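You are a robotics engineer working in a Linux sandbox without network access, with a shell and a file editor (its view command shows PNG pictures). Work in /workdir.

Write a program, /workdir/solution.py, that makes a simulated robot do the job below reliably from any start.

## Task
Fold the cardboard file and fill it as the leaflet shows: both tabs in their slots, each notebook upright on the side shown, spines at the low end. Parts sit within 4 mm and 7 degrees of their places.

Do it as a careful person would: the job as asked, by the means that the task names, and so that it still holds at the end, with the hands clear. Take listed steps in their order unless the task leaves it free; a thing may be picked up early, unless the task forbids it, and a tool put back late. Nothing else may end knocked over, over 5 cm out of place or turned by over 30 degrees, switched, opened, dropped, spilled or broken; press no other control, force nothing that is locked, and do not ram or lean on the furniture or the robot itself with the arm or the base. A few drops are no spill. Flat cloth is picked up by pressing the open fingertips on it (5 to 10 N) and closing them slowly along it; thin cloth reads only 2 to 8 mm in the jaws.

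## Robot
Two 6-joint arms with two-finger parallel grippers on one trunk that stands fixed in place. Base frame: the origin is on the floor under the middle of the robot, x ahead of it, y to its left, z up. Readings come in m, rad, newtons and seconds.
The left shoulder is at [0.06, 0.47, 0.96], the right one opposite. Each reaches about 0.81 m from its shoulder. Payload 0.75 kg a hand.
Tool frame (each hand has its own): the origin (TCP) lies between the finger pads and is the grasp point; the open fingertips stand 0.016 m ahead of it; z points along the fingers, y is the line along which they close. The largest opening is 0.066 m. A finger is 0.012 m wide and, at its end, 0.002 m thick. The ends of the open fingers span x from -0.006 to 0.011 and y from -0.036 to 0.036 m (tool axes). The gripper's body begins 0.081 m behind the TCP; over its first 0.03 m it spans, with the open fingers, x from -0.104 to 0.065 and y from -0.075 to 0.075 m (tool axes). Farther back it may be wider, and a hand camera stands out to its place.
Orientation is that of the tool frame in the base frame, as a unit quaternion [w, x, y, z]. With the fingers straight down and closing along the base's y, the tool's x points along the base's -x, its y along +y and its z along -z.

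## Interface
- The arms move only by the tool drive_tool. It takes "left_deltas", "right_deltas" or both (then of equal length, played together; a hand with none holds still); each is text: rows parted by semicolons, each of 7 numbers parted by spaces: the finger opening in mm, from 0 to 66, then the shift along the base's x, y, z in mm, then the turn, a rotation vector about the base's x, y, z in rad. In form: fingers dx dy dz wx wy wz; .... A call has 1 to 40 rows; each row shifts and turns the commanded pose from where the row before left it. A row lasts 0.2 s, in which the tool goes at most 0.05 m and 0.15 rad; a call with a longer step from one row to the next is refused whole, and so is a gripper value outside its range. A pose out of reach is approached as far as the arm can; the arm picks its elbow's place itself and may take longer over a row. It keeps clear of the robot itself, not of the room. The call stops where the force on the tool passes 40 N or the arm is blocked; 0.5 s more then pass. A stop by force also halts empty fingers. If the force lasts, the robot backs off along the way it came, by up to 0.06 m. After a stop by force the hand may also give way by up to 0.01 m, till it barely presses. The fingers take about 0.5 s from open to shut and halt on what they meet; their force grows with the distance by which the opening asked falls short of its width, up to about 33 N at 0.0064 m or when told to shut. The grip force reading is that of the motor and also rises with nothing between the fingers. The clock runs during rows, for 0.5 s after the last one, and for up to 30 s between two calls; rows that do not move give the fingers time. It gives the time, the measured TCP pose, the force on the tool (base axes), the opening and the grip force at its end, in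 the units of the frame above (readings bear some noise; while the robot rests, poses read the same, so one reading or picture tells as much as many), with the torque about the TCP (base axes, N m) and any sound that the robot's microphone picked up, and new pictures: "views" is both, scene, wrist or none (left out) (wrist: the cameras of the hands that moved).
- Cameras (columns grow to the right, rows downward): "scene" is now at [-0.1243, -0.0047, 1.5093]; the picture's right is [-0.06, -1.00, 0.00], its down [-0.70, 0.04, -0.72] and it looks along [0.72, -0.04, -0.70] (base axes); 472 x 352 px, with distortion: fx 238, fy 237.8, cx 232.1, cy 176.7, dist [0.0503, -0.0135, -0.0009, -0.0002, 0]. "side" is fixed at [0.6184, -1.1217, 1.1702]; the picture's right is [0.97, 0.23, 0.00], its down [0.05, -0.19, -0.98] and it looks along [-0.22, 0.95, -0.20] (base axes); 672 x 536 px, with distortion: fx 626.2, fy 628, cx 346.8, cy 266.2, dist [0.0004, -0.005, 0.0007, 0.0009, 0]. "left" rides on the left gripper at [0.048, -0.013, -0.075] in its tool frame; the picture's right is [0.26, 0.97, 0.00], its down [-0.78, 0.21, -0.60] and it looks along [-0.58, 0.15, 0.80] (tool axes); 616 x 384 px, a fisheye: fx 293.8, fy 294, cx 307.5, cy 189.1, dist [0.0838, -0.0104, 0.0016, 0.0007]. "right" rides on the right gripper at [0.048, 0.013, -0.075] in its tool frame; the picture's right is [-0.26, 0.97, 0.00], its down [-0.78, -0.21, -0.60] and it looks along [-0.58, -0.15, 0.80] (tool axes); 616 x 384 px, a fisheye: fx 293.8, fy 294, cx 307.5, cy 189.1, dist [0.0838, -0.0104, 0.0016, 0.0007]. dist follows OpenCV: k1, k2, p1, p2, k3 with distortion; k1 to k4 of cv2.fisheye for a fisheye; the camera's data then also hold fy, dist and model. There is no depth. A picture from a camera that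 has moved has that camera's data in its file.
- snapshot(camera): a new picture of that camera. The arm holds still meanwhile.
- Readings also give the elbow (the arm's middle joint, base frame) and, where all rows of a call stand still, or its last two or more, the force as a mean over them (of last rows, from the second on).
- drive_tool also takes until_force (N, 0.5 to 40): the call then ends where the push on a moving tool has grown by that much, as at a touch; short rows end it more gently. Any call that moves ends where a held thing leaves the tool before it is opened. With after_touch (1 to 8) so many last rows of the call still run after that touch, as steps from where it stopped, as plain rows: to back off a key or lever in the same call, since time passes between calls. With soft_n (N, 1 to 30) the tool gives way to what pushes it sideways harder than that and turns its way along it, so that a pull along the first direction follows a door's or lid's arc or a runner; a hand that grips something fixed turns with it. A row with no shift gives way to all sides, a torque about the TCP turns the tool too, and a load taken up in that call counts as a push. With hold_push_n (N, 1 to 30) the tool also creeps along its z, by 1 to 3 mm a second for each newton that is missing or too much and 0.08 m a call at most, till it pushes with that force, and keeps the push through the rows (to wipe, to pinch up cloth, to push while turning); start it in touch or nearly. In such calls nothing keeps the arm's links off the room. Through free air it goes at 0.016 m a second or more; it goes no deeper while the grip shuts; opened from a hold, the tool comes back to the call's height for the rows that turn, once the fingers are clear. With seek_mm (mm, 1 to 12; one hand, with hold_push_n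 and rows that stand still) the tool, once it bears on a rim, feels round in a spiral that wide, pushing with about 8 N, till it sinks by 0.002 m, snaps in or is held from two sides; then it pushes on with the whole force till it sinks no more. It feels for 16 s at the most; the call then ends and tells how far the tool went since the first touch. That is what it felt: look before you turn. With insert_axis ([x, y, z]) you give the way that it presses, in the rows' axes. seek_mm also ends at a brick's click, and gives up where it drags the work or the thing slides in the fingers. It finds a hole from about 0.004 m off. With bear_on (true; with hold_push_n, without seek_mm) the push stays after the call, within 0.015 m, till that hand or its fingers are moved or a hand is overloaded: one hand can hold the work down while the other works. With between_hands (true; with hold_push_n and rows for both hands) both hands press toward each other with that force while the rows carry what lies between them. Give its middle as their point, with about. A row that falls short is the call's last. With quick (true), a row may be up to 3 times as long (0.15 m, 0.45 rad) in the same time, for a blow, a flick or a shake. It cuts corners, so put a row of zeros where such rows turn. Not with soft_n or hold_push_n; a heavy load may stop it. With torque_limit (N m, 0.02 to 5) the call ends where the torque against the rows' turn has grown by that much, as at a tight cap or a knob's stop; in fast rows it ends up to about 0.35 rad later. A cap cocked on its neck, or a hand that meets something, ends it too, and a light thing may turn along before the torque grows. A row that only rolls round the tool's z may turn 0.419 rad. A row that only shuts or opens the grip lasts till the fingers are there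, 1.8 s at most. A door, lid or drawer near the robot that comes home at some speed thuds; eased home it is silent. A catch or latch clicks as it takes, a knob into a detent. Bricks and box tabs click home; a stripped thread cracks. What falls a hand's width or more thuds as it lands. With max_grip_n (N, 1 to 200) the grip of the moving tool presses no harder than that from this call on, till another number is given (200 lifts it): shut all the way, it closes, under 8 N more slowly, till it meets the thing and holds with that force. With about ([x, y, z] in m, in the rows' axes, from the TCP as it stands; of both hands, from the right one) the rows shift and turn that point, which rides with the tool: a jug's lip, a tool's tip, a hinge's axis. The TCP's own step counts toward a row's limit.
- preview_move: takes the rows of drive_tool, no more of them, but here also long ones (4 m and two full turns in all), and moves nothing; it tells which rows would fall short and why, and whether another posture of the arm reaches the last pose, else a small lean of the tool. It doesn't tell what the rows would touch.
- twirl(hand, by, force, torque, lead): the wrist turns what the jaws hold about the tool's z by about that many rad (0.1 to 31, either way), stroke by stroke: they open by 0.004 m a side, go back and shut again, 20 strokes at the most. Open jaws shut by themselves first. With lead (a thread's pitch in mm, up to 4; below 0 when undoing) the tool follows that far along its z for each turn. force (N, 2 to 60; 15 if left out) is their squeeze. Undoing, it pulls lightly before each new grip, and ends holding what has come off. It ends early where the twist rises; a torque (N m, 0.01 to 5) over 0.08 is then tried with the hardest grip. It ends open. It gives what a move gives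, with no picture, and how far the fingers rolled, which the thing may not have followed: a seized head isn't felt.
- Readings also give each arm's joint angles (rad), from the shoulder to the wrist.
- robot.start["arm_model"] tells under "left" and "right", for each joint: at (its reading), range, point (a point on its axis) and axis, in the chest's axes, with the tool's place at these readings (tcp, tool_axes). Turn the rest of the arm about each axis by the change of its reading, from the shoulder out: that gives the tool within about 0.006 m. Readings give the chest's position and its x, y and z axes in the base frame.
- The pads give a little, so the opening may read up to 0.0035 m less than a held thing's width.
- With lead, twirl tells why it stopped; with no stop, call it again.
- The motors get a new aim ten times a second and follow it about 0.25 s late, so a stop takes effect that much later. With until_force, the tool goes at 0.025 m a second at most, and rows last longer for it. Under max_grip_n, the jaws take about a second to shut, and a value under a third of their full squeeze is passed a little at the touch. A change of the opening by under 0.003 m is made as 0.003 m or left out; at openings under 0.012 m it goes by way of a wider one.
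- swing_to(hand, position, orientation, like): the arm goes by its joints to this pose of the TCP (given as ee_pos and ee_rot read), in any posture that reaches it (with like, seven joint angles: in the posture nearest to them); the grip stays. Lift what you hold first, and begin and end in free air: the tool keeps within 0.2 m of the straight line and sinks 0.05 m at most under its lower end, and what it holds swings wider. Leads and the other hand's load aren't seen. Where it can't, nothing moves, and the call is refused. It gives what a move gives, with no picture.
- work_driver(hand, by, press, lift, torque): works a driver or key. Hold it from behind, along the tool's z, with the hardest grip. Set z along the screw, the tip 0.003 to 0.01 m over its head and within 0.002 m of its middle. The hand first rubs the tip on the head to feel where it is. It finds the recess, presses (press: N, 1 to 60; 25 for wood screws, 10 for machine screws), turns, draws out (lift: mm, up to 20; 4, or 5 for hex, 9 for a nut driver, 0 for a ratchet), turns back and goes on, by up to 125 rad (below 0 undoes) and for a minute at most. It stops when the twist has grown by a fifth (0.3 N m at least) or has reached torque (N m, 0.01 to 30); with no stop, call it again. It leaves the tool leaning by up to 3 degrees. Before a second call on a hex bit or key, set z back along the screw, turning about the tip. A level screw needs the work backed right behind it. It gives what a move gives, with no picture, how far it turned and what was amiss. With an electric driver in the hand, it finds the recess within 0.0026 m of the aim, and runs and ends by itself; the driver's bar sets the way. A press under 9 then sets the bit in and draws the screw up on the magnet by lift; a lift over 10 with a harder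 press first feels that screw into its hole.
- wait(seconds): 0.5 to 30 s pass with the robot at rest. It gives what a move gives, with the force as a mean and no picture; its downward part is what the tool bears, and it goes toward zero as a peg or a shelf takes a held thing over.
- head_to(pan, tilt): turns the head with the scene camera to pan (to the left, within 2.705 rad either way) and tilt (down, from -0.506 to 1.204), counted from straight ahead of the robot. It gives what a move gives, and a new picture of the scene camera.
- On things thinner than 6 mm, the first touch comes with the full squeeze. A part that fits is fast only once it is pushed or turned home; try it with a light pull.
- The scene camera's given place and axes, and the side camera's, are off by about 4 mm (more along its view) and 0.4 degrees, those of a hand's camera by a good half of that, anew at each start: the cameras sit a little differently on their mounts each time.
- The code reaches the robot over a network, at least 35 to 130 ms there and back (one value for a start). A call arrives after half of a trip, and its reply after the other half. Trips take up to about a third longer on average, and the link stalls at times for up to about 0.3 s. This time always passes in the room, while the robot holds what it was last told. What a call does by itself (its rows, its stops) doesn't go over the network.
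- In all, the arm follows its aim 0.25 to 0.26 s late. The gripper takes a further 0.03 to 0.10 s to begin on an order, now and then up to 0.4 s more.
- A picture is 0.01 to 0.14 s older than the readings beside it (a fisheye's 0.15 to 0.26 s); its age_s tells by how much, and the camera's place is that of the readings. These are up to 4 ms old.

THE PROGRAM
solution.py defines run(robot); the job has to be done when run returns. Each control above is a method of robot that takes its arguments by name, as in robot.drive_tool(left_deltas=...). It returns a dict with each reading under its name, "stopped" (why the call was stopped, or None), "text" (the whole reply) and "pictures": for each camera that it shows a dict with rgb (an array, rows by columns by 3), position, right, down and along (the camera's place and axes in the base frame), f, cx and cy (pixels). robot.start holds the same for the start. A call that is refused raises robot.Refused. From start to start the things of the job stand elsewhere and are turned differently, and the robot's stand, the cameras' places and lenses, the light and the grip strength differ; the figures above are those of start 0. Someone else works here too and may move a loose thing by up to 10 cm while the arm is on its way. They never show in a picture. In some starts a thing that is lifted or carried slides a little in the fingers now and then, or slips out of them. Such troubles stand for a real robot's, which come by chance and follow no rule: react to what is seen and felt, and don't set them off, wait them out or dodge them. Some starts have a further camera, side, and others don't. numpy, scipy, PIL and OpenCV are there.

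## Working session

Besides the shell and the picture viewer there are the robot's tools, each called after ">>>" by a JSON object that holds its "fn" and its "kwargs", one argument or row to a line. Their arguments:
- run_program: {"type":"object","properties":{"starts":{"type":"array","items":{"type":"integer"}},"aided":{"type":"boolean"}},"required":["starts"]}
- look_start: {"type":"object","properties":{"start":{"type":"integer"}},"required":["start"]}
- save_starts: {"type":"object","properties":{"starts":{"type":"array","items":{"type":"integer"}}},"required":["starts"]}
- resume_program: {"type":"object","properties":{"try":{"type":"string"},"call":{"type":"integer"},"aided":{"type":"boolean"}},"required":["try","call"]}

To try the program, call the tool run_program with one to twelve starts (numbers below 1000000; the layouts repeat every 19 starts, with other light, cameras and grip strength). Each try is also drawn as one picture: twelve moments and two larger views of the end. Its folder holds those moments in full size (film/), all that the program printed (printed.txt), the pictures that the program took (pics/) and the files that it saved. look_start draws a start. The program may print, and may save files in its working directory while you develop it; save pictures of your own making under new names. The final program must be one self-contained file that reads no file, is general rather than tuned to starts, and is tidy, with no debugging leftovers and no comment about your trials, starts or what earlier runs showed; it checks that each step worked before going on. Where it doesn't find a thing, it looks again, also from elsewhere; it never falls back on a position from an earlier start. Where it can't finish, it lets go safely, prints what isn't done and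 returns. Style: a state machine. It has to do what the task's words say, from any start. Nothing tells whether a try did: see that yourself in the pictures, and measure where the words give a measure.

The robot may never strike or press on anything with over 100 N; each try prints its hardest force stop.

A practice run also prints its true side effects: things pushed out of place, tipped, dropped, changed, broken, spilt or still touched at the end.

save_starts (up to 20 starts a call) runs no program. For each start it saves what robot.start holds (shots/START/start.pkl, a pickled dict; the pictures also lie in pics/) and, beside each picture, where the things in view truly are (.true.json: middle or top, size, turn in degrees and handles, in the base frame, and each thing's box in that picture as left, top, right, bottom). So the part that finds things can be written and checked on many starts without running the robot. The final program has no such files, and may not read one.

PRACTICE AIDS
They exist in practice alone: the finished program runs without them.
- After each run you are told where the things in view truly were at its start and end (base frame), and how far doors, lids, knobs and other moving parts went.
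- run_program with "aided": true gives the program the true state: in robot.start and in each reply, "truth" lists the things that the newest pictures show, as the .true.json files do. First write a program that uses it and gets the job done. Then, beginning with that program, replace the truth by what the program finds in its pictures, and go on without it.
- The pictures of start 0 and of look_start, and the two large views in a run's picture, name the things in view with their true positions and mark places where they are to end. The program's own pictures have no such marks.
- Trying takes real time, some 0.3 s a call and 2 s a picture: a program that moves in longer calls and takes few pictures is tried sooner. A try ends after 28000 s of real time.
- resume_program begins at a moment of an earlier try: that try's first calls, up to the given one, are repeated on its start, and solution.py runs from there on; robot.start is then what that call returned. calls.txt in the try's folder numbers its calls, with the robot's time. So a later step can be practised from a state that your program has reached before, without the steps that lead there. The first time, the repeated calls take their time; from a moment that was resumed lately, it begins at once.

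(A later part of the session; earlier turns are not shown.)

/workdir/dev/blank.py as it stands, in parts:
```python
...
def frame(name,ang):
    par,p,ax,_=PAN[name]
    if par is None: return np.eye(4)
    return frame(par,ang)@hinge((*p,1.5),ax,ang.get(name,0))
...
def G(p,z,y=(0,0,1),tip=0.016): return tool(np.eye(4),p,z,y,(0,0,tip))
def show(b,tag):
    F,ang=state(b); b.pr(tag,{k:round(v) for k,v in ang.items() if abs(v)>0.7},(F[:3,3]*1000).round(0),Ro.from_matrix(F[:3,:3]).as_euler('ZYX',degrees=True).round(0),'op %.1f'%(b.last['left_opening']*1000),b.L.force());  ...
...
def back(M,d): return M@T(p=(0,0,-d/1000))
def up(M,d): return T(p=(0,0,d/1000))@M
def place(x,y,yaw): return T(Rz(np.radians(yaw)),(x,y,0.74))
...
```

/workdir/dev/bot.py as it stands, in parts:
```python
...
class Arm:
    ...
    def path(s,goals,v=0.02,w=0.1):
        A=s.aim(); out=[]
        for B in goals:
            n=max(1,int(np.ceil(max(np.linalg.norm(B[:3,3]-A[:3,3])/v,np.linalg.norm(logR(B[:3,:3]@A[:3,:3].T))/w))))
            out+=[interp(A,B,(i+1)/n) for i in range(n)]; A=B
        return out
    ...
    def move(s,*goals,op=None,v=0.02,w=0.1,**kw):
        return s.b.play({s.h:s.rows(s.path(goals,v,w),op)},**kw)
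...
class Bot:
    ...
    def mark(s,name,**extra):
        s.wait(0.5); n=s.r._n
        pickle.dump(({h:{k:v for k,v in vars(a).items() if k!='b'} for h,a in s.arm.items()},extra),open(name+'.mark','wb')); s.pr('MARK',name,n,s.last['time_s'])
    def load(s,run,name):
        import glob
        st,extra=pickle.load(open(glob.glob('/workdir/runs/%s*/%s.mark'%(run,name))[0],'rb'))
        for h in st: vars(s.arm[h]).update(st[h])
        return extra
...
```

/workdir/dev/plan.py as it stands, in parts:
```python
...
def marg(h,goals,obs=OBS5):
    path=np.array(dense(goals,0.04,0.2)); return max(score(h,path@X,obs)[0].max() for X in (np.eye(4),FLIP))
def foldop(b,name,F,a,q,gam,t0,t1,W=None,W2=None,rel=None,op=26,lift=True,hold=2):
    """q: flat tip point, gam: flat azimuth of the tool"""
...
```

>>> {"fn": "resume_program", "kwargs": {
  "try": "028_start5",
  "call": 278,
  "aided": true
}}

```text
start 5: the program ran to its end; ended at 363 s after 22 calls; force stops 0; side effects: none; picture: runs/029_start5/film.png
truly, at the start (base frame, m): cardboard file middle [0.419, 0.108, 0.741], turned -96.0 degrees; orange notebook middle [0.377, -0.295, 0.842], turned -5.0 degrees; green notebook middle [0.371, -0.367, 0.855], turned -5.0 degrees; cardboard file first side middle [0.337, 0.104, 0.741], turned to -0.0 degrees (shut 90.0, open 0.0); cardboard file first side tall ear middle [0.319, 0.01, 0.741], turned to 0.0 degrees (shut 90.0, open 0.0); cardboard file tall outer wall middle [0.403, -0.049, 0.741], turned to 0.0 degrees (shut 90.0, open 0.0); notebook rack middle [0.374, -0.331, 0.775], turned -95.0 degrees; cardboard file second side middle [0.499, 0.088, 0.741], turned to -0.0 degrees (shut 90.0, open 0.0); cardboard file first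 side low ear middle [0.372, 0.22, 0.741], turned to 0.0 degrees (shut 90.0, open 0.0); cardboard file second side tall ear middle [0.498, -0.008, 0.741], turned to 0.0 degrees (shut 90.0, open 0.0); cardboard file tall wall top middle [0.397, -0.113, 0.741], turned to -0.0 degrees (shut 90.0, open 0.0); cardboard file low outer wall middle [0.432, 0.234, 0.741], turned to 0.0 degrees (shut 90.0, open 0.0); cardboard file tall inner wall middle [0.391, -0.175, 0.741], turned to -0.0 degrees (shut 90.0, open 0.0); cardboard file second side low ear middle [0.488, 0.209, 0.741], turned to 0.0 degrees (shut 90.0, open 0.0); cardboard file low wall top middle [0.435, 0.266, 0.741], turned to -0.0 degrees (shut 90.0, open 0.0); cardboard file low inner wall middle [0.438, 0.297, 0.741], turned to -0.0 degrees (shut 90.0, open 0.0)
truly, at the end (base frame, m): cardboard file middle [0.408, 0.269, 0.741], turned -90.0 degrees; orange notebook middle [0.377, -0.297, 0.842], turned -5.0 degrees; green notebook middle [0.37, -0.369, 0.855], turned -5.0 degrees; cardboard file low inner wall middle [0.408, 0.365, 0.773], turned to 95.1 degrees (shut 90.0, open 0.0); cardboard file low outer wall middle [0.408, 0.372, 0.77], turned to 79.8 degrees (shut 90.0, open 0.0); cardboard file low wall top middle [0.408, 0.373, 0.8], turned to 84.0 degrees (shut 90.0, open 0.0); cardboard file first side low ear middle [0.363, 0.365, 0.768], turned to 80.2 degrees (shut 90.0, open 0.0); cardboard file second side low ear middle [0.452, 0.365, 0.768], turned to 80.1 degrees (shut 90.0, open 0.0); cardboard file first side middle [0.336, 0.258, 0.772], turned to 37.3 degrees (shut 90.0, open 0.0); cardboard file second side middle [0.479, 0.257, 0.772], turned to 37.9 degrees (shut 90.0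, open 0.0); cardboard file first side tall ear middle [0.33, 0.162, 0.777], turned to 0.0 degrees (shut 90.0, open 0.0); cardboard file second side tall ear middle [0.485, 0.162, 0.777], turned to 0.0 degrees (shut 90.0, open 0.0); cardboard file tall outer wall middle [0.408, 0.111, 0.741], turned to -0.0 degrees (shut 90.0, open 0.0); cardboard file tall wall top middle [0.407, 0.047, 0.742], turned to 0.0 degrees (shut 90.0, open 0.0); cardboard file tall inner wall middle [0.407, -0.015, 0.742], turned to -0.0 degrees (shut 90.0, open 0.0); blue cloth middle [0.8, 0.4, 0.761], its own corners [[0.834, 0.499, 0.741], [0.773, 0.404, 0.741], [0.747, 0.272, 0.741], [0.898, 0.445, 0.744]], 24% lying open
truly, parts that move: cardboard file first side turns from 90 (shut) to 0 (open) degrees: -0 at the start, -0 to 37.3 on the way, 37.3 at the end; cardboard file first side tall ear turns from 90 (shut) to 0 (open) degrees: 0 at the start, 0 to 0 on the way, 0 at the end; cardboard file tall outer wall turns from 90 (shut) to 0 (open) degrees: 0 at the start, 0 to 0.1 on the way, -0 at the end; cardboard file second side turns from 90 (shut) to 0 (open) degrees: -0 at the start, -0 to 38 on the way, 37.9 at the end; cardboard file first side low ear turns from 90 (shut) to 0 (open) degrees: 0 at the start, 0 to 128.9 on the way, 80.2 at the end; cardboard file second side tall ear turns from 90 (shut) to 0 (open) degrees: 0 at the start, 0 to 0 on the way, 0 at the end; cardboard file tall wall top turns from 90 (shut) to 0 (open) degrees: -0 at the start, -0 to -0 on the way, 0 at the end; cardboard file low outer wall turns from 90 (shut) to 0 (open) degrees: 0 at the start, 0 to 116.8 on the way, 79.8 at the end
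```

View /workdir/start0/pics/000_scene.png

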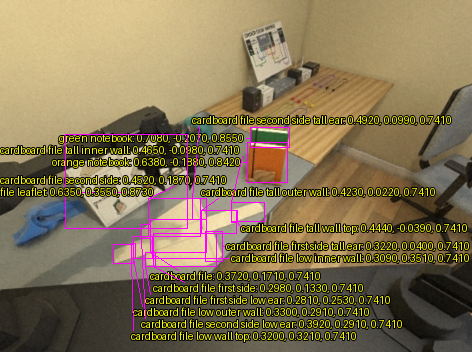

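```bash
cd /workdir; dev/o; python3 dev/show.py . side 4 1.0 140 260 420 460
```

```text
/workdir/runs/029_start5
begin {'liw': 19, 'low': 81, 'lwt': 138, 'fsle': 82, 'ssle': 81, 'fs': 37, 'ss': 38} [406. 272. 740.] [-90.  -0.   0.] op 29.9 [ 0.5 -1.1  2.6]
pinch -66 {'liw': 18, 'low': 81, 'lwt': 132, 'fsle': 82, 'ssle': 81, 'fs': 37, 'ss': 38} [406. 272. 740.] [-90.   0.   0.] op 38.1 [-0.4  0.7  2.3]
[-84.11  -0.72  16.03]
pinch -60 {'liw': 17, 'low': 92, 'lwt': 130, 'fsle': 92, 'ssle': 92, 'fs': 37, 'ss': 38} [407. 272. 740.] [-90.   0.   0.] op 42.8 [-4.8  4.   2.4]
[-80.34   1.44   9.46]
pinch -62 {'liw': 18, 'low': 88, 'lwt': 131, 'fsle': 88, 'ssle': 88, 'fs': 37, 'ss': 38} [408. 273. 740.] [-91.  -0.   0.] op 39.1 [-3.3  1.8  3.1]
[-79.6    2.35   6.71]
pinch -70 {'liw': 67, 'low': 84, 'lwt': 99, 'fsle': 83, 'ssle': 83, 'fs': 37, 'ss': 38} [408. 269. 740.] [-90.  -0.   0.] op 25.2 [ 6.8 -1.5  1.7]
[-83.86   2.22   6.58]
pinch -78 {'liw': 82, 'low': 83, 'lwt': 89, 'fsle': 83, 'ssle': 83, 'fs': 37, 'ss': 38} [407. 271. 740.] [-90.  -0.  -0.] op 19.4 [ 3.8 -2.8 -2.1]
[-87.89   1.18   6.02]
  TEXT ['heard: click', 'stopped in row 1 (left hand): the held thing left the tool; the commanded pose is now the measured one']
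pinch -85 {'liw': 95, 'low': 81, 'lwt': 84, 'fsle': 81, 'ssle': 81, 'fs': 37, 'ss': 38} [407. 269. 740.] [-90.  -0.   0.] op 13.6 [-0.7  0.4 -0.2]
[-90.94   0.74   5.94]
shut {'liw': 97, 'low': 88, 'lwt': 84, 'fsle': 88, 'ssle': 88, 'fs': 37, 'ss': 38} [408. 269. 740.] [-90.   0.  -0.] op 8.2 [-0.5  0.  -0.1]
MARK shut 17 359.6
open {'liw': 95, 'low': 80, 'lwt': 84, 'fsle': 80, 'ssle': 80, 'fs': 37, 'ss': 38} [408. 269. 740.] [-90.  -0.  -0.] op 20.4 [-1.4  0.4  0.6]
open {'liw': 95, 'low': 80, 'lwt': 84, 'fsle': 80, 'ssle': 80, 'fs': 37, 'ss': 38} [408. 269. 740.] [-90.  -0.  -0.] op 50.3 [0.6 0.  0.5]
MARK open 23 362.8
```

View /workdir/dev/a.png

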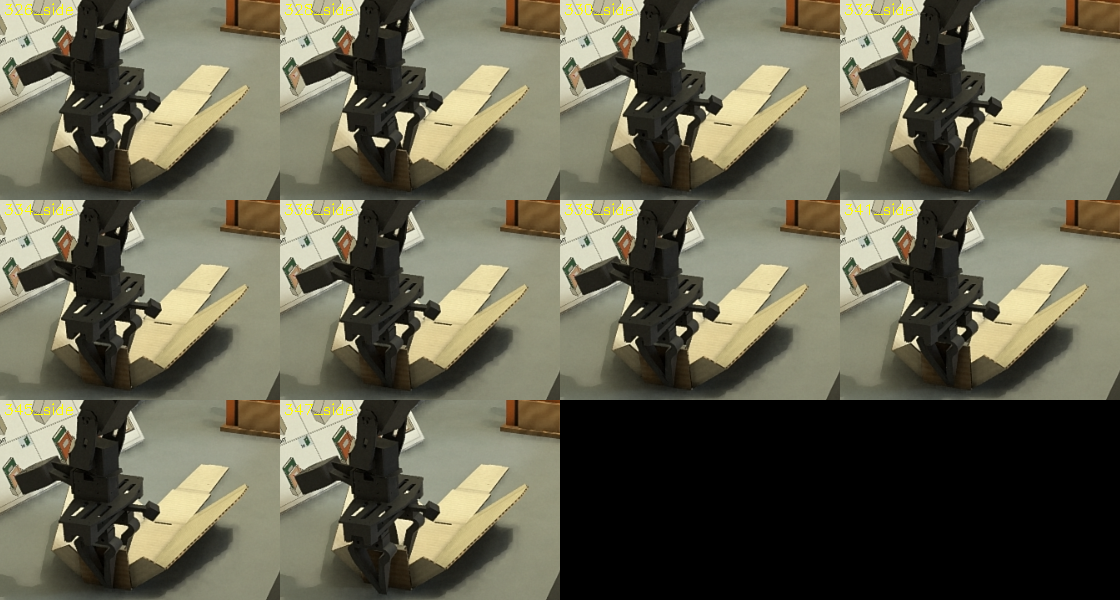

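```bash
cd /workdir; grep wait runs/029*/calls.txt | tail -3; cat runs/023*/solution.py; cat > solution.py <<'E'
import sys; sys.path.insert(0,'/workdir/dev')
from plan import *
def run(robot):
    b=Bot(robot,OFF5); L,R=b.L,b.R
    b.load('029','open'); L.move(up(L.aim(),120)); F,a=show(b,'begin')
    F,a=foldop(b,'ss',F,a,(15,115),-70,a['ss'],100,lift=False,rel=90); b.mark('ss')
    F,a=foldop(b,'fs',F,a,(-30,-97),48,a['fs']+5,100,lift=False,rel=90); b.mark('fs')
E
```

```text
278 345.6 s wait
294 359.6 s wait
300 362.8 s wait
import sys; sys.path.insert(0,'/workdir/dev')
from plan import *
def run(robot):
    b=Bot(robot,OFF5); L,R=b.L,b.R
    b.load('022','sides'); F,a=show(b,'begin')
    F,a=foldop(b,'fs',F,a,(-30,-97),48,55,105,W2=place(0.40,0.25,-90)); b.mark('sides')
    g=G((-205,0,1.5),(1,0,0)); P=lambda F,h1,h3:F@frame('liw',dict(low=h1,lwt=10,liw=h3))@g
    W=place(0.39,0.26,-90); c=pt(F@frame('liw',a),(-208,0,0))/1000
    U=under(P(F,25,7),c,30,c[2]*1000-750); U0=T(p=-0.03*unit(U[:3,2]*[1,1,0]))@U
    path=[P(W,40,10),P(W,60,15),P(W,75,20),P(W,80,40),P(W,80,70)]
    X=begin(b,L,[up(U0,70),U0,U,P(F,25,7)]+path); g=g@X; U=U@X
    L.move(U0@X,op=30); L.move(U,v=0.008); L.move(*[interp(U,P(F,25,7),k) for k in (.25,.5,.75,1,1,1)],op=[22,15,8,0,0,0],v=1); show(b,'grip')
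    for M in path: L.move(M@X); F,a=show(b,'curl')
    b.mark('curled',g=g,W=W)
```

>>> {"fn": "resume_program", "kwargs": {
  "try": "029_start5",
  "call": 300,
  "aided": true
}}

```text
start 5: the program crashed; ended at 365 s after 3 calls; force stops 0; side effects: none; picture: runs/030_start5/film.png
truly, at the start (base frame, m): cardboard file middle [0.419, 0.108, 0.741], turned -96.0 degrees; orange notebook middle [0.377, -0.295, 0.842], turned -5.0 degrees; green notebook middle [0.371, -0.367, 0.855], turned -5.0 degrees; cardboard file first side middle [0.337, 0.104, 0.741], turned to -0.0 degrees (shut 90.0, open 0.0); cardboard file first side tall ear middle [0.319, 0.01, 0.741], turned to 0.0 degrees (shut 90.0, open 0.0); cardboard file tall outer wall middle [0.403, -0.049, 0.741], turned to 0.0 degrees (shut 90.0, open 0.0); notebook rack middle [0.374, -0.331, 0.775], turned -95.0 degrees; cardboard file second side middle [0.499, 0.088, 0.741], turned to -0.0 degrees (shut 90.0, open 0.0); cardboard file first side low ear middle [0.372, 0.22, 0.741], turned to 0.0 degrees (shut 90.0, open 0.0); cardboard file second side tall ear middle [0.498, -0.008, 0.741], turned to 0.0 degrees (shut 90.0, open 0.0); cardboard file tall wall top middle [0.397, -0.113, 0.741], turned to -0.0 degrees (shut 90.0, open 0.0); cardboard file low outer wall middle [0.432, 0.234, 0.741], turned to 0.0 degrees (shut 90.0, open 0.0); cardboard file tall inner wall middle [0.391, -0.175, 0.741], turned to -0.0 degrees (shut 90.0, open 0.0); cardboard file second side low ear middle [0.488, 0.209, 0.741], turned to 0.0 degrees (shut 90.0, open 0.0); cardboard file low wall top middle [0.435, 0.266, 0.741], turned to -0.0 degrees (shut 90.0, open 0.0);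 cardboard file low inner wall middle [0.438, 0.297, 0.741], turned to -0.0 degrees (shut 90.0, open 0.0)
truly, at the end (base frame, m): cardboard file middle [0.408, 0.269, 0.741], turned -90.0 degrees; orange notebook middle [0.377, -0.297, 0.842], turned -5.0 degrees; green notebook middle [0.37, -0.369, 0.855], turned -5.0 degrees; cardboard file low wall top middle [0.408, 0.373, 0.8], turned to 84.0 degrees (shut 90.0, open 0.0); cardboard file low inner wall middle [0.408, 0.365, 0.773], turned to 95.1 degrees (shut 90.0, open 0.0); cardboard file low outer wall middle [0.408, 0.372, 0.77], turned to 79.8 degrees (shut 90.0, open 0.0); cardboard file second side low ear middle [0.452, 0.365, 0.768], turned to 80.1 degrees (shut 90.0, open 0.0); cardboard file first side low ear middle [0.363, 0.365, 0.768], turned to 80.2 degrees (shut 90.0, open 0.0); cardboard file second side middle [0.479, 0.257, 0.772], turned to 37.9 degrees (shut 90.0, open 0.0); cardboard file first side middle [0.336, 0.258, 0.772], turned to 37.3 degrees (shut 90.0, open 0.0); cardboard file second side tall ear middle [0.485, 0.162, 0.777], turned to 0.0 degrees (shut 90.0, open 0.0); cardboard file first side tall ear middle [0.33, 0.162, 0.777], turned to 0.0 degrees (shut 90.0, open 0.0); cardboard file tall outer wall middle [0.408, 0.111, 0.741], turned to -0.0 degrees (shut 90.0, open 0.0); cardboard file tall wall top middle [0.407, 0.047, 0.742], turned to 0.0 degrees (shut 90.0, open 0.0); cardboard file tall inner wall middle [0.407, -0.015, 0.742], turned to -0.0 degrees (shut 90.0, open 0.0); notebook rack middle [0.374, -0.333, 0.775], turned -95.0 degrees
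truly, parts that move: cardboard file first side turns from 90 (shut) to 0 (open) degrees: -0 at the start, -0 to 37.3 on the way, 37.3 at the end; cardboard file first side tall ear turns from 90 (shut) to 0 (open) degrees: 0 at the start, 0 to 0 on the way, 0 at the end; cardboard file tall outer wall turns from 90 (shut) to 0 (open) degrees: 0 at the start, 0 to 0.1 on the way, -0 at the end; cardboard file second side turns from 90 (shut) to 0 (open) degrees: -0 at the start, -0 to 38 on the way, 37.9 at the end; cardboard file first side low ear turns from 90 (shut) to 0 (open) degrees: 0 at the start, 0 to 92 on the way, 80.2 at the end; cardboard file second side tall ear turns from 90 (shut) to 0 (open) degrees: 0 at the start, 0 to 0 on the way, 0 at the end; cardboard file tall wall top turns from 90 (shut) to 0 (open) degrees: -0 at the start, -0 to -0 on the way, 0 at the end; cardboard file low outer wall turns from 90 (shut) to 0 (open) degrees: 0 at the start, 0 to 92.2 on the way, 79.8 at the end
Traceback (most recent call last):
  File "solution.py", line 6, in run
    F,a=foldop(b,'ss',F,a,(15,115),-70,a['ss'],100,lift=False,rel=90); b.mark('ss')
        ~~~~~~^^^^^^^^^^^^^^^^^^^^^^^^^^^^^^^^^^^^^^^^^^^^^^^^^^^^^^^
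  File "/workdir/dev/plan.py", line 59, in foldop
    X=begin(b,L,pre+[P(F,t0)]+[P(W,t) for t in np.linspace(t0,t1,5)]+[P(W,rel),P(W2,rel),back(P(W2,rel),60)]); g=g@X; U=U@X
  File "/workdir/dev/plan.py", line 38, in begin
    A.swing(goals[0]@X,r[f][2][k,0]); return X
    ~~~~~~~^^^^^^^^^^^^^^^^^^^^^^^^^
  File "/workdir/dev/bot.py", line 41, in swing
    s.b.last=s.b.r.swing_to(hand=s.h,position=s.cmd[:3,3].tolist(),orientation=R2q(s.cmd[:3,:3]),like=q7(qc))
             ~~~~~~~~~~~~~~^^^^^^^^^^^^^^^^^^^^^^^^^^^^^^^^^^^^^^^^^^^^^^^^^^^^^^^^^^^^^^^^^^^^^^^^^^^^^^^^^^
Refused: it found no way there; nothing moved
```

```bash
cd /workdir; dev/o; python3 dev/show.py . side 4 1.0 140 230 420 460
```

```text
/workdir/runs/030_start5
begin {'lwt': 84, 'liw': 95, 'low': 80, 'ssle': 80, 'fsle': 80, 'ss': 38, 'fs': 37} [408. 269. 740.] [-90.  -0.  -0.] op 50.3 [-0.3  0.5 -4.4]
margin -0.25 table 47 0 0
           ~~~~~~~~~~~~^^
Refused: it found no way there; nothing moved
```

View /workdir/dev/a.png

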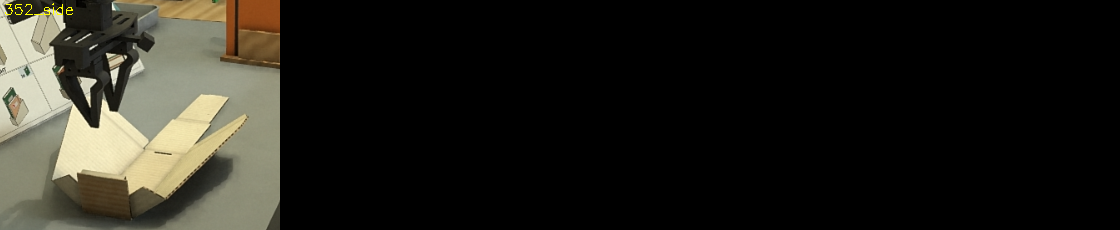

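```bash
cd /workdir; cat > dev/t1.py <<'E'
from plan import *
F=place(.408,.269,-90); a=dict(fs=37,ss=38)
for n,s in (('ss',1),('fs',-1)):
  for q,gs in (((15,115),(-90,-70,-60)),((-30,97),(-48,-67)),((70,135),(-90,-110,-130))):
    for g in gs:
        gg=G((q[0],s*q[1],1.5),(np.cos(np.radians(g*s)),np.sin(np.radians(g*s)),0)); P=lambda t:F@frame(n,{n:t})@gg
        print(n,q,g*s,[round(marg('left',[back(P(t0),40)]+[P(t) for t in np.linspace(t0,100,5)]),2) for t0 in (38,45,55,65)])
E
python3 dev/t1.py
```

```text
ss (15, 115) -90 [np.float64(-0.25), np.float64(-0.25), np.float64(-0.25), np.float64(0.33)]
ss (15, 115) -70 [np.float64(-0.25), np.float64(-0.25), np.float64(0.21), np.float64(0.45)]
ss (15, 115) -60 [np.float64(-0.25), np.float64(-0.04), np.float64(0.28), np.float64(0.47)]
ss (-30, 97) -48 [np.float64(0.01), np.float64(0.16), np.float64(0.34), np.float64(0.48)]
ss (-30, 97) -67 [np.float64(-0.25), np.float64(0.01), np.float64(0.3), np.float64(0.48)]
ss (70, 135) -90 [np.float64(-0.25), np.float64(-0.25), np.float64(-0.25), np.float64(-0.25)]
ss (70, 135) -110 [np.float64(-0.31), np.float64(-0.25), np.float64(-0.25), np.float64(-0.25)]
ss (70, 135) -130 [np.float64(-0.37), np.float64(-0.32), np.float64(-0.25), np.float64(-0.25)]
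fs (15, 115) 90 [np.float64(-0.2), np.float64(0.01), np.float64(0.49), np.float64(0.48)]
fs (15, 115) 70 [np.float64(-1.0), np.float64(-1.0), np.float64(-1.0), np.float64(0.04)]
fs (15, 115) 60 [np.float64(-0.39), np.float64(-0.02), np.float64(0.3), np.float64(0.29)]
fs (-30, 97) 48 [np.float64(-0.3), np.float64(0.01), np.float64(0.34), np.float64(0.47)]
fs (-30, 97) 67 [np.float64(-0.43), np.float64(-0.14), np.float64(-1.0), np.float64(0.22)]
fs (70, 135) 90 [np.float64(-0.39), np.float64(0.01), np.float64(0.58), np.float64(0.63)]
fs (70, 135) 110 [np.float64(-0.33), np.float64(-0.01), np.float64(0.55), np.float64(0.57)]
fs (70, 135) 130 [np.float64(-0.34), np.float64(0.04), np.float64(0.35), np.float64(0.35)]
```

```bash
cd /workdir; cat > solution.py <<'E'
import sys; sys.path.insert(0,'/workdir/dev')
from plan import *
def run(robot):
    b=Bot(robot,OFF5); L,R=b.L,b.R
    b.load('029','open'); L.move(up(L.aim(),120)); F,a=show(b,'begin')
    F,a=foldop(b,'ss',F,a,(-30,97),-48,52,100,rel=90); b.mark('ss')
    F,a=foldop(b,'fs',F,a,(-30,-97),48,55,100,rel=90); b.mark('fs')
E
```

```text
(no output)
```

>>> {"fn": "resume_program", "kwargs": {
  "try": "029_start5",
  "call": 300,
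  "aided": true
}}

```text
start 5: the program ran to its end; ended at 402 s after 30 calls; force stops 0; side effects: none; picture: runs/031_start5/film.png
truly, at the start (base frame, m): cardboard file middle [0.419, 0.108, 0.741], turned -96.0 degrees; orange notebook middle [0.377, -0.295, 0.842], turned -5.0 degrees; green notebook middle [0.371, -0.367, 0.855], turned -5.0 degrees; cardboard file first side middle [0.337, 0.104, 0.741], turned to -0.0 degrees (shut 90.0, open 0.0); cardboard file first side tall ear middle [0.319, 0.01, 0.741], turned to 0.0 degrees (shut 90.0, open 0.0); cardboard file tall outer wall middle [0.403, -0.049, 0.741], turned to 0.0 degrees (shut 90.0, open 0.0); notebook rack middle [0.374, -0.331, 0.775], turned -95.0 degrees; cardboard file second side middle [0.499, 0.088, 0.741], turned to -0.0 degrees (shut 90.0, open 0.0); cardboard file first side low ear middle [0.372, 0.22, 0.741], turned to 0.0 degrees (shut 90.0, open 0.0); cardboard file second side tall ear middle [0.498, -0.008, 0.741], turned to 0.0 degrees (shut 90.0, open 0.0); cardboard file tall wall top middle [0.397, -0.113, 0.741], turned to -0.0 degrees (shut 90.0, open 0.0); cardboard file low outer wall middle [0.432, 0.234, 0.741], turned to 0.0 degrees (shut 90.0, open 0.0); cardboard file tall inner wall middle [0.391, -0.175, 0.741], turned to -0.0 degrees (shut 90.0, open 0.0); cardboard file second side low ear middle [0.488, 0.209, 0.741], turned to 0.0 degrees (shut 90.0, open 0.0); cardboard file low wall top middle [0.435, 0.266, 0.741], turned to -0.0 degrees (shut 90.0, open 0.0); cardboard file low inner wall middle [0.438, 0.297, 0.741], turned to -0.0 degrees (shut 90.0, open 0.0)
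truly, at the end (base frame, m): cardboard file middle [0.396, 0.271, 0.741], turned -86.0 degrees; orange notebook middle [0.377, -0.297, 0.842], turned -5.0 degrees; green notebook middle [0.37, -0.369, 0.855], turned -5.0 degrees; cardboard file low wall top middle [0.389, 0.366, 0.8], turned to 84.2 degrees (shut 90.0, open 0.0); cardboard file first side low ear middle [0.344, 0.362, 0.768], turned to 87.9 degrees (shut 90.0, open 0.0); cardboard file low inner wall middle [0.389, 0.361, 0.772], turned to 95.1 degrees (shut 90.0, open 0.0); cardboard file low outer wall middle [0.389, 0.369, 0.771], turned to 88.7 degrees (shut 90.0, open 0.0); cardboard file second side low ear middle [0.419, 0.367, 0.772], turned to 88.3 degrees (shut 90.0, open 0.0); cardboard file first side middle [0.326, 0.254, 0.772], turned to 37.3 degrees (shut 90.0, open 0.0); cardboard file second side middle [0.448, 0.263, 0.787], turned to 66.0 degrees (shut 90.0, open 0.0); cardboard file first side tall ear middle [0.326, 0.158, 0.777], turned to 0.0 degrees (shut 90.0, open 0.0); cardboard file second side tall ear middle [0.459, 0.168, 0.795], turned to 0.0 degrees (shut 90.0, open 0.0); cardboard file tall outer wall middle [0.407, 0.113, 0.741], turned to -0.0 degrees (shut 90.0, open 0.0); cardboard file tall wall top middle [0.412, 0.05, 0.741], turned to -0.0 degrees (shut 90.0, open 0.0); notebook rack middle [0.374, -0.333, 0.775], turned -95.0 degrees; cardboard file tall inner wall middle [0.417, -0.013, 0.742], turned to 0.0 degrees (shut 90.0, open 0.0)
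truly, parts that move: cardboard file first side turns from 90 (shut) to 0 (open) degrees: -0 at the start, -0 to 37.3 on the way, 37.3 at the end; cardboard file first side tall ear turns from 90 (shut) to 0 (open) degrees: 0 at the start, 0 to 0 on the way, 0 at the end; cardboard file tall outer wall turns from 90 (shut) to 0 (open) degrees: 0 at the start, -0.1 to 0.2 on the way, -0 at the end; cardboard file second side turns from 90 (shut) to 0 (open) degrees: -0 at the start, -0 to 91.3 on the way, 66 at the end; cardboard file first side low ear turns from 90 (shut) to 0 (open) degrees: 0 at the start, 0 to 88.7 on the way, 87.9 at the end; cardboard file second side tall ear turns from 90 (shut) to 0 (open) degrees: 0 at the start, 0 to 0 on the way, 0 at the end; cardboard file tall wall top turns from 90 (shut) to 0 (open) degrees: -0 at the start, -0 to -0 on the way, -0 at the end; cardboard file low outer wall turns from 90 (shut) to 0 (open) degrees: 0 at the start, 0 to 89.5 on the way, 88.7 at the end
```

```bash
cd /workdir; dev/o; python3 dev/show.py . side 4 1.0 140 230 420 460
```

```text
/workdir/runs/031_start5
begin {'lwt': 84, 'liw': 95, 'low': 80, 'ssle': 80, 'fsle': 80, 'ss': 38, 'fs': 37} [408. 269. 740.] [-90.  -0.  -0.] op 50.3 [-0.3  0.5 -4.4]
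margin 0.20 table 36 0 0
grip {'lwt': 84, 'liw': 95, 'low': 82, 'ssle': 82, 'fsle': 82, 'ss': 43, 'fs': 37} [410. 268. 743.] [-90.  -0.   6.] op 2.0 [ 8.1 -0.9 -1.1]
fold 100 {'lwt': 84, 'liw': 95, 'low': 90, 'ssle': 89, 'fsle': 89, 'ss': 91, 'fs': 37} [407. 269. 744.] [-89.  -0.   7.] op 2.0 [ 7.2 -1.6  1.3]
free ss {'lwt': 84, 'liw': 95, 'low': 89, 'ssle': 88, 'fsle': 88, 'ss': 66, 'fs': 37} [396. 271. 740.] [-86.   0.  -0.] op 23.8 [-0.5 -0.8 -4.8]
MARK ss 17 382.9
margin 0.02 table 48 0 1
  TEXT ["left hand out of reach, approached as far as the arm can: row 3 (row 3: the arm would meet the robot's body; short by 0.01 m and 0.0 rad)"]
grip {'lwt': 84, 'liw': 95, 'low': 89, 'ssle': 88, 'fsle': 88, 'ss': 66, 'fs': 37} [396. 271. 740.] [-86.   0.  -0.] op 0.0 [-2.   0.5 -6. ]
fold 100 {'lwt': 84, 'liw': 95, 'low': 89, 'ssle': 88, 'fsle': 88, 'ss': 66, 'fs': 37} [396. 271. 740.] [-86.   0.  -0.] op 0.0 [-6.1  0.5  1. ]
free fs {'lwt': 84, 'liw': 95, 'low': 89, 'ssle': 88, 'fsle': 88, 'ss': 66, 'fs': 37} [396. 271. 740.] [-86.   0.  -0.] op 24.1 [-1.  -1.5 -5.6]
MARK fs 31 402.2
```

View /workdir/dev/a.png

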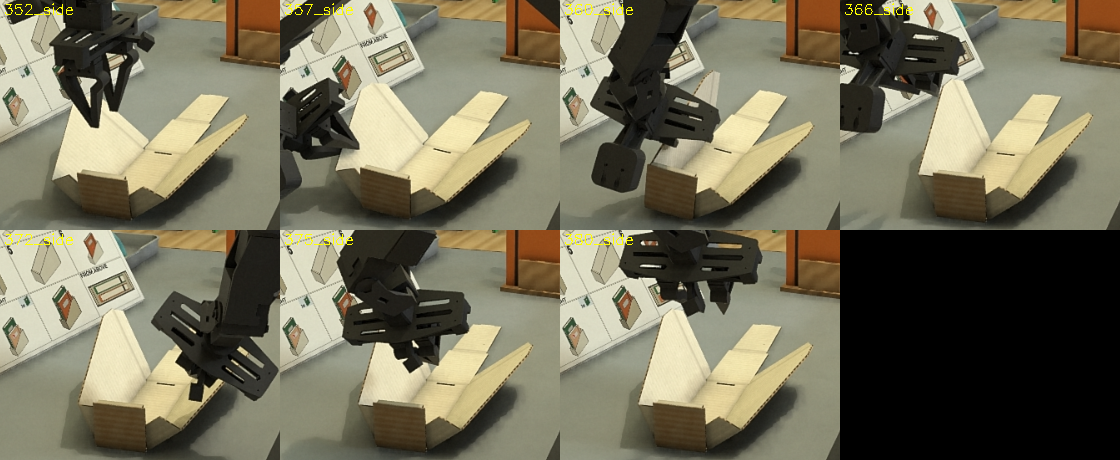

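```bash
cd /workdir; cat > solution.py <<'E'
import sys; sys.path.insert(0,'/workdir/dev')
from plan import *
def run(robot):
    b=Bot(robot,OFF5); L,R=b.L,b.R
    b.load('023','sides'); F,a=show(b,'begin')
    W=place(0.39,0.26,-90); w0=b.wait
    def wait(t=0.5):
        while t>0: w0(min(t,30)); t-=30
    b.wait=wait
    for hold in (10,30,120):
        F,a=foldop(b,'ss',F,a,(-30,97),-48,max(a['ss'],52),100,W=W,rel=75,hold=hold,lift=False)
        b.wait(10); F,a=show(b,'after 10 s')
    b.wait(60); F,a=show(b,'after 70 s')
E
```

```text
(no output)
```

>>> {"fn": "resume_program", "kwargs": {
  "try": "023_start5",
  "call": 213,
  "aided": true
}}

```text
start 5: the program ran to its end; ended at 586 s after 52 calls; force stops 0; side effects: none; picture: runs/032_start5/film.png
truly, at the start (base frame, m): cardboard file middle [0.419, 0.108, 0.741], turned -96.0 degrees; orange notebook middle [0.377, -0.295, 0.842], turned -5.0 degrees; green notebook middle [0.371, -0.367, 0.855], turned -5.0 degrees; cardboard file first side middle [0.337, 0.104, 0.741], turned to -0.0 degrees (shut 90.0, open 0.0); cardboard file first side tall ear middle [0.319, 0.01, 0.741], turned to 0.0 degrees (shut 90.0, open 0.0); cardboard file tall outer wall middle [0.403, -0.049, 0.741], turned to 0.0 degrees (shut 90.0, open 0.0); notebook rack middle [0.374, -0.331, 0.775], turned -95.0 degrees; cardboard file second side middle [0.499, 0.088, 0.741], turned to -0.0 degrees (shut 90.0, open 0.0); cardboard file first side low ear middle [0.372, 0.22, 0.741], turned to 0.0 degrees (shut 90.0, open 0.0); cardboard file second side tall ear middle [0.498, -0.008, 0.741], turned to 0.0 degrees (shut 90.0, open 0.0); cardboard file tall wall top middle [0.397,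 -0.113, 0.741], turned to -0.0 degrees (shut 90.0, open 0.0); cardboard file low outer wall middle [0.432, 0.234, 0.741], turned to 0.0 degrees (shut 90.0, open 0.0); cardboard file tall inner wall middle [0.391, -0.175, 0.741], turned to -0.0 degrees (shut 90.0, open 0.0); cardboard file second side low ear middle [0.488, 0.209, 0.741], turned to 0.0 degrees (shut 90.0, open 0.0); cardboard file low wall top middle [0.435, 0.266, 0.741], turned to -0.0 degrees (shut 90.0, open 0.0); cardboard file low inner wall middle [0.438, 0.297, 0.741], turned to -0.0 degrees (shut 90.0, open 0.0)
truly, at the end (base frame, m): cardboard file middle [0.382, 0.263, 0.741], turned -87.0 degrees; orange notebook middle [0.377, -0.297, 0.842], turned -5.0 degrees; green notebook middle [0.37, -0.369, 0.855], turned -5.0 degrees; cardboard file second side low ear middle [0.414, 0.362, 0.771], turned to 72.5 degrees (shut 90.0, open 0.0); cardboard file second side middle [0.443, 0.254, 0.782], turned to 54.8 degrees (shut 90.0, open 0.0); cardboard file first side low ear middle [0.338, 0.358, 0.77], turned to 75.2 degrees (shut 90.0, open 0.0); cardboard file low outer wall middle [0.375, 0.388, 0.748], turned to 12.6 degrees (shut 90.0, open 0.0); cardboard file low wall top middle [0.374, 0.42, 0.755], turned to 3.3 degrees (shut 90.0, open 0.0); cardboard file low inner wall middle [0.372, 0.449, 0.767], turned to 6.9 degrees (shut 90.0, open 0.0); cardboard file first side middle [0.319, 0.248, 0.78], turned to 49.9 degrees (shut 90.0, open 0.0); cardboard file second side tall ear middle [0.453, 0.159, 0.789], turned to 0.0 degrees (shut 90.0, open 0.0); cardboard file first side tall ear middle [0.319, 0.151, 0.786], turned to 0.0 degrees (shut 90.0, open 0.0); cardboard file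 tall outer wall middle [0.391, 0.105, 0.741], turned to -0.0 degrees (shut 90.0, open 0.0); cardboard file tall wall top middle [0.395, 0.041, 0.742], turned to 0.0 degrees (shut 90.0, open 0.0); blue cloth middle [0.8, 0.4, 0.761], its own corners [[0.834, 0.499, 0.741], [0.773, 0.404, 0.741], [0.747, 0.272, 0.741], [0.898, 0.445, 0.744]], 24% lying open; cardboard file tall inner wall middle [0.398, -0.021, 0.742], turned to 0.0 degrees (shut 90.0, open 0.0)
truly, parts that move: cardboard file first side turns from 90 (shut) to 0 (open) degrees: -0 at the start, -0 to 51.6 on the way, 49.9 at the end; cardboard file first side tall ear turns from 90 (shut) to 0 (open) degrees: 0 at the start, 0 to 0 on the way, 0 at the end; cardboard file tall outer wall turns from 90 (shut) to 0 (open) degrees: 0 at the start, 0 to 0.3 on the way, -0 at the end; cardboard file second side turns from 90 (shut) to 0 (open) degrees: -0 at the start, -0 to 95.3 on the way, 54.8 at the end; cardboard file first side low ear turns from 90 (shut) to 0 (open) degrees: 0 at the start, 0 to 75.2 on the way, 75.2 at the end; cardboard file second side tall ear turns from 90 (shut) to 0 (open) degrees: 0 at the start, 0 to 0 on the way, 0 at the end; cardboard file tall wall top turns from 90 (shut) to 0 (open) degrees: -0 at the start, -0 to -0 on the way, 0 at the end; cardboard file low outer wall turns from 90 (shut) to 0 (open) degrees: 0 at the start, 0 to 12.8 on the way, 12.6 at the end
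```

```bash
cd /workdir; dev/o
```

```text
/workdir/runs/032_start5
begin {'fsle': 75, 'fs': 52, 'low': 13, 'ssle': 75, 'lwt': 3, 'liw': 7, 'ss': 48} [396. 245. 740.] [-91.  -0.   0.] op 23.8 [-0.5 -1.4 -4.7]
margin 0.31 table 49 0 0
grip {'fsle': 75, 'fs': 51, 'low': 13, 'ssle': 75, 'lwt': 3, 'liw': 7, 'ss': 51} [397. 245. 740.] [-91.  -0.   0.] op 1.7 [0.7 0.7 0.5]
fold 100 {'fsle': 75, 'fs': 51, 'low': 1, 'ssle': 74, 'lwt': 3, 'liw': 7, 'ss': 95} [388. 261. 742.] [-89.   0.   3.] op 2.0 [ 7.3 -1.2  1. ]
free ss {'fsle': 75, 'fs': 51, 'low': 13, 'ssle': 74, 'lwt': 3, 'liw': 7, 'ss': 55} [382. 263. 740.] [-87.  -0.  -0.] op 23.8 [-2.  -1.  -3.8]
after 10 s {'fsle': 75, 'fs': 51, 'low': 13, 'ssle': 74, 'lwt': 3, 'liw': 7, 'ss': 55} [382. 263. 740.] [-87.  -0.  -0.] op 23.8 [ 1.3 -0.5 -2.1]
margin 0.39 table 51 0 0
grip {'fsle': 75, 'fs': 50, 'low': 13, 'ssle': 74, 'lwt': 3, 'liw': 7, 'ss': 53} [382. 262. 740.] [-87.  -0.   0.] op 2.0 [3.2 1.4 5.3]
fold 100 {'fsle': 75, 'fs': 50, 'ssle': 74, 'lwt': 3, 'liw': 7, 'ss': 95} [388. 262. 742.] [-89.   0.   3.] op 2.0 [ 7.  -1.2  1. ]
free ss {'fsle': 75, 'fs': 50, 'low': 13, 'ssle': 74, 'lwt': 3, 'liw': 7, 'ss': 55} [382. 262. 740.] [-87.  -0.  -0.] op 23.8 [-1.4 -0.4 -5. ]
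after 10 s {'fsle': 75, 'fs': 50, 'low': 13, 'ssle': 74, 'lwt': 3, 'liw': 7, 'ss': 55} [382. 262. 740.] [-87.  -0.  -0.] op 23.8 [ 1.2 -0.3 -2.6]
margin 0.39 table 51 0 0
grip {'fsle': 75, 'fs': 50, 'low': 13, 'ssle': 74, 'lwt': 3, 'liw': 7, 'ss': 53} [382. 262. 740.] [-87.  -0.  -0.] op 2.0 [-0.6  1.4  4.2]
fold 100 {'fsle': 75, 'fs': 50, 'ssle': 72, 'lwt': 3, 'liw': 7, 'ss': 95} [388. 261. 742.] [-89.   0.   3.] op 2.0 [ 6.3 -0.7  1.1]
free ss {'fsle': 75, 'fs': 50, 'low': 13, 'ssle': 72, 'lwt': 3, 'liw': 7, 'ss': 55} [382. 263. 740.] [-87.   0.   0.] op 23.8 [-1.1 -0.5 -4. ]
after 10 s {'fsle': 75, 'fs': 50, 'low': 13, 'ssle': 72, 'lwt': 3, 'liw': 7, 'ss': 55} [382. 263. 740.] [-87.   0.   0.] op 23.8 [ 1.6 -0.3 -3. ]
after 70 s {'fsle': 75, 'fs': 50, 'low': 13, 'ssle': 72, 'lwt': 3, 'liw': 7, 'ss': 55} [382. 263. 740.] [-87.   0.   0.] op 23.8 [ 0.8  0.1 -1.2]
```

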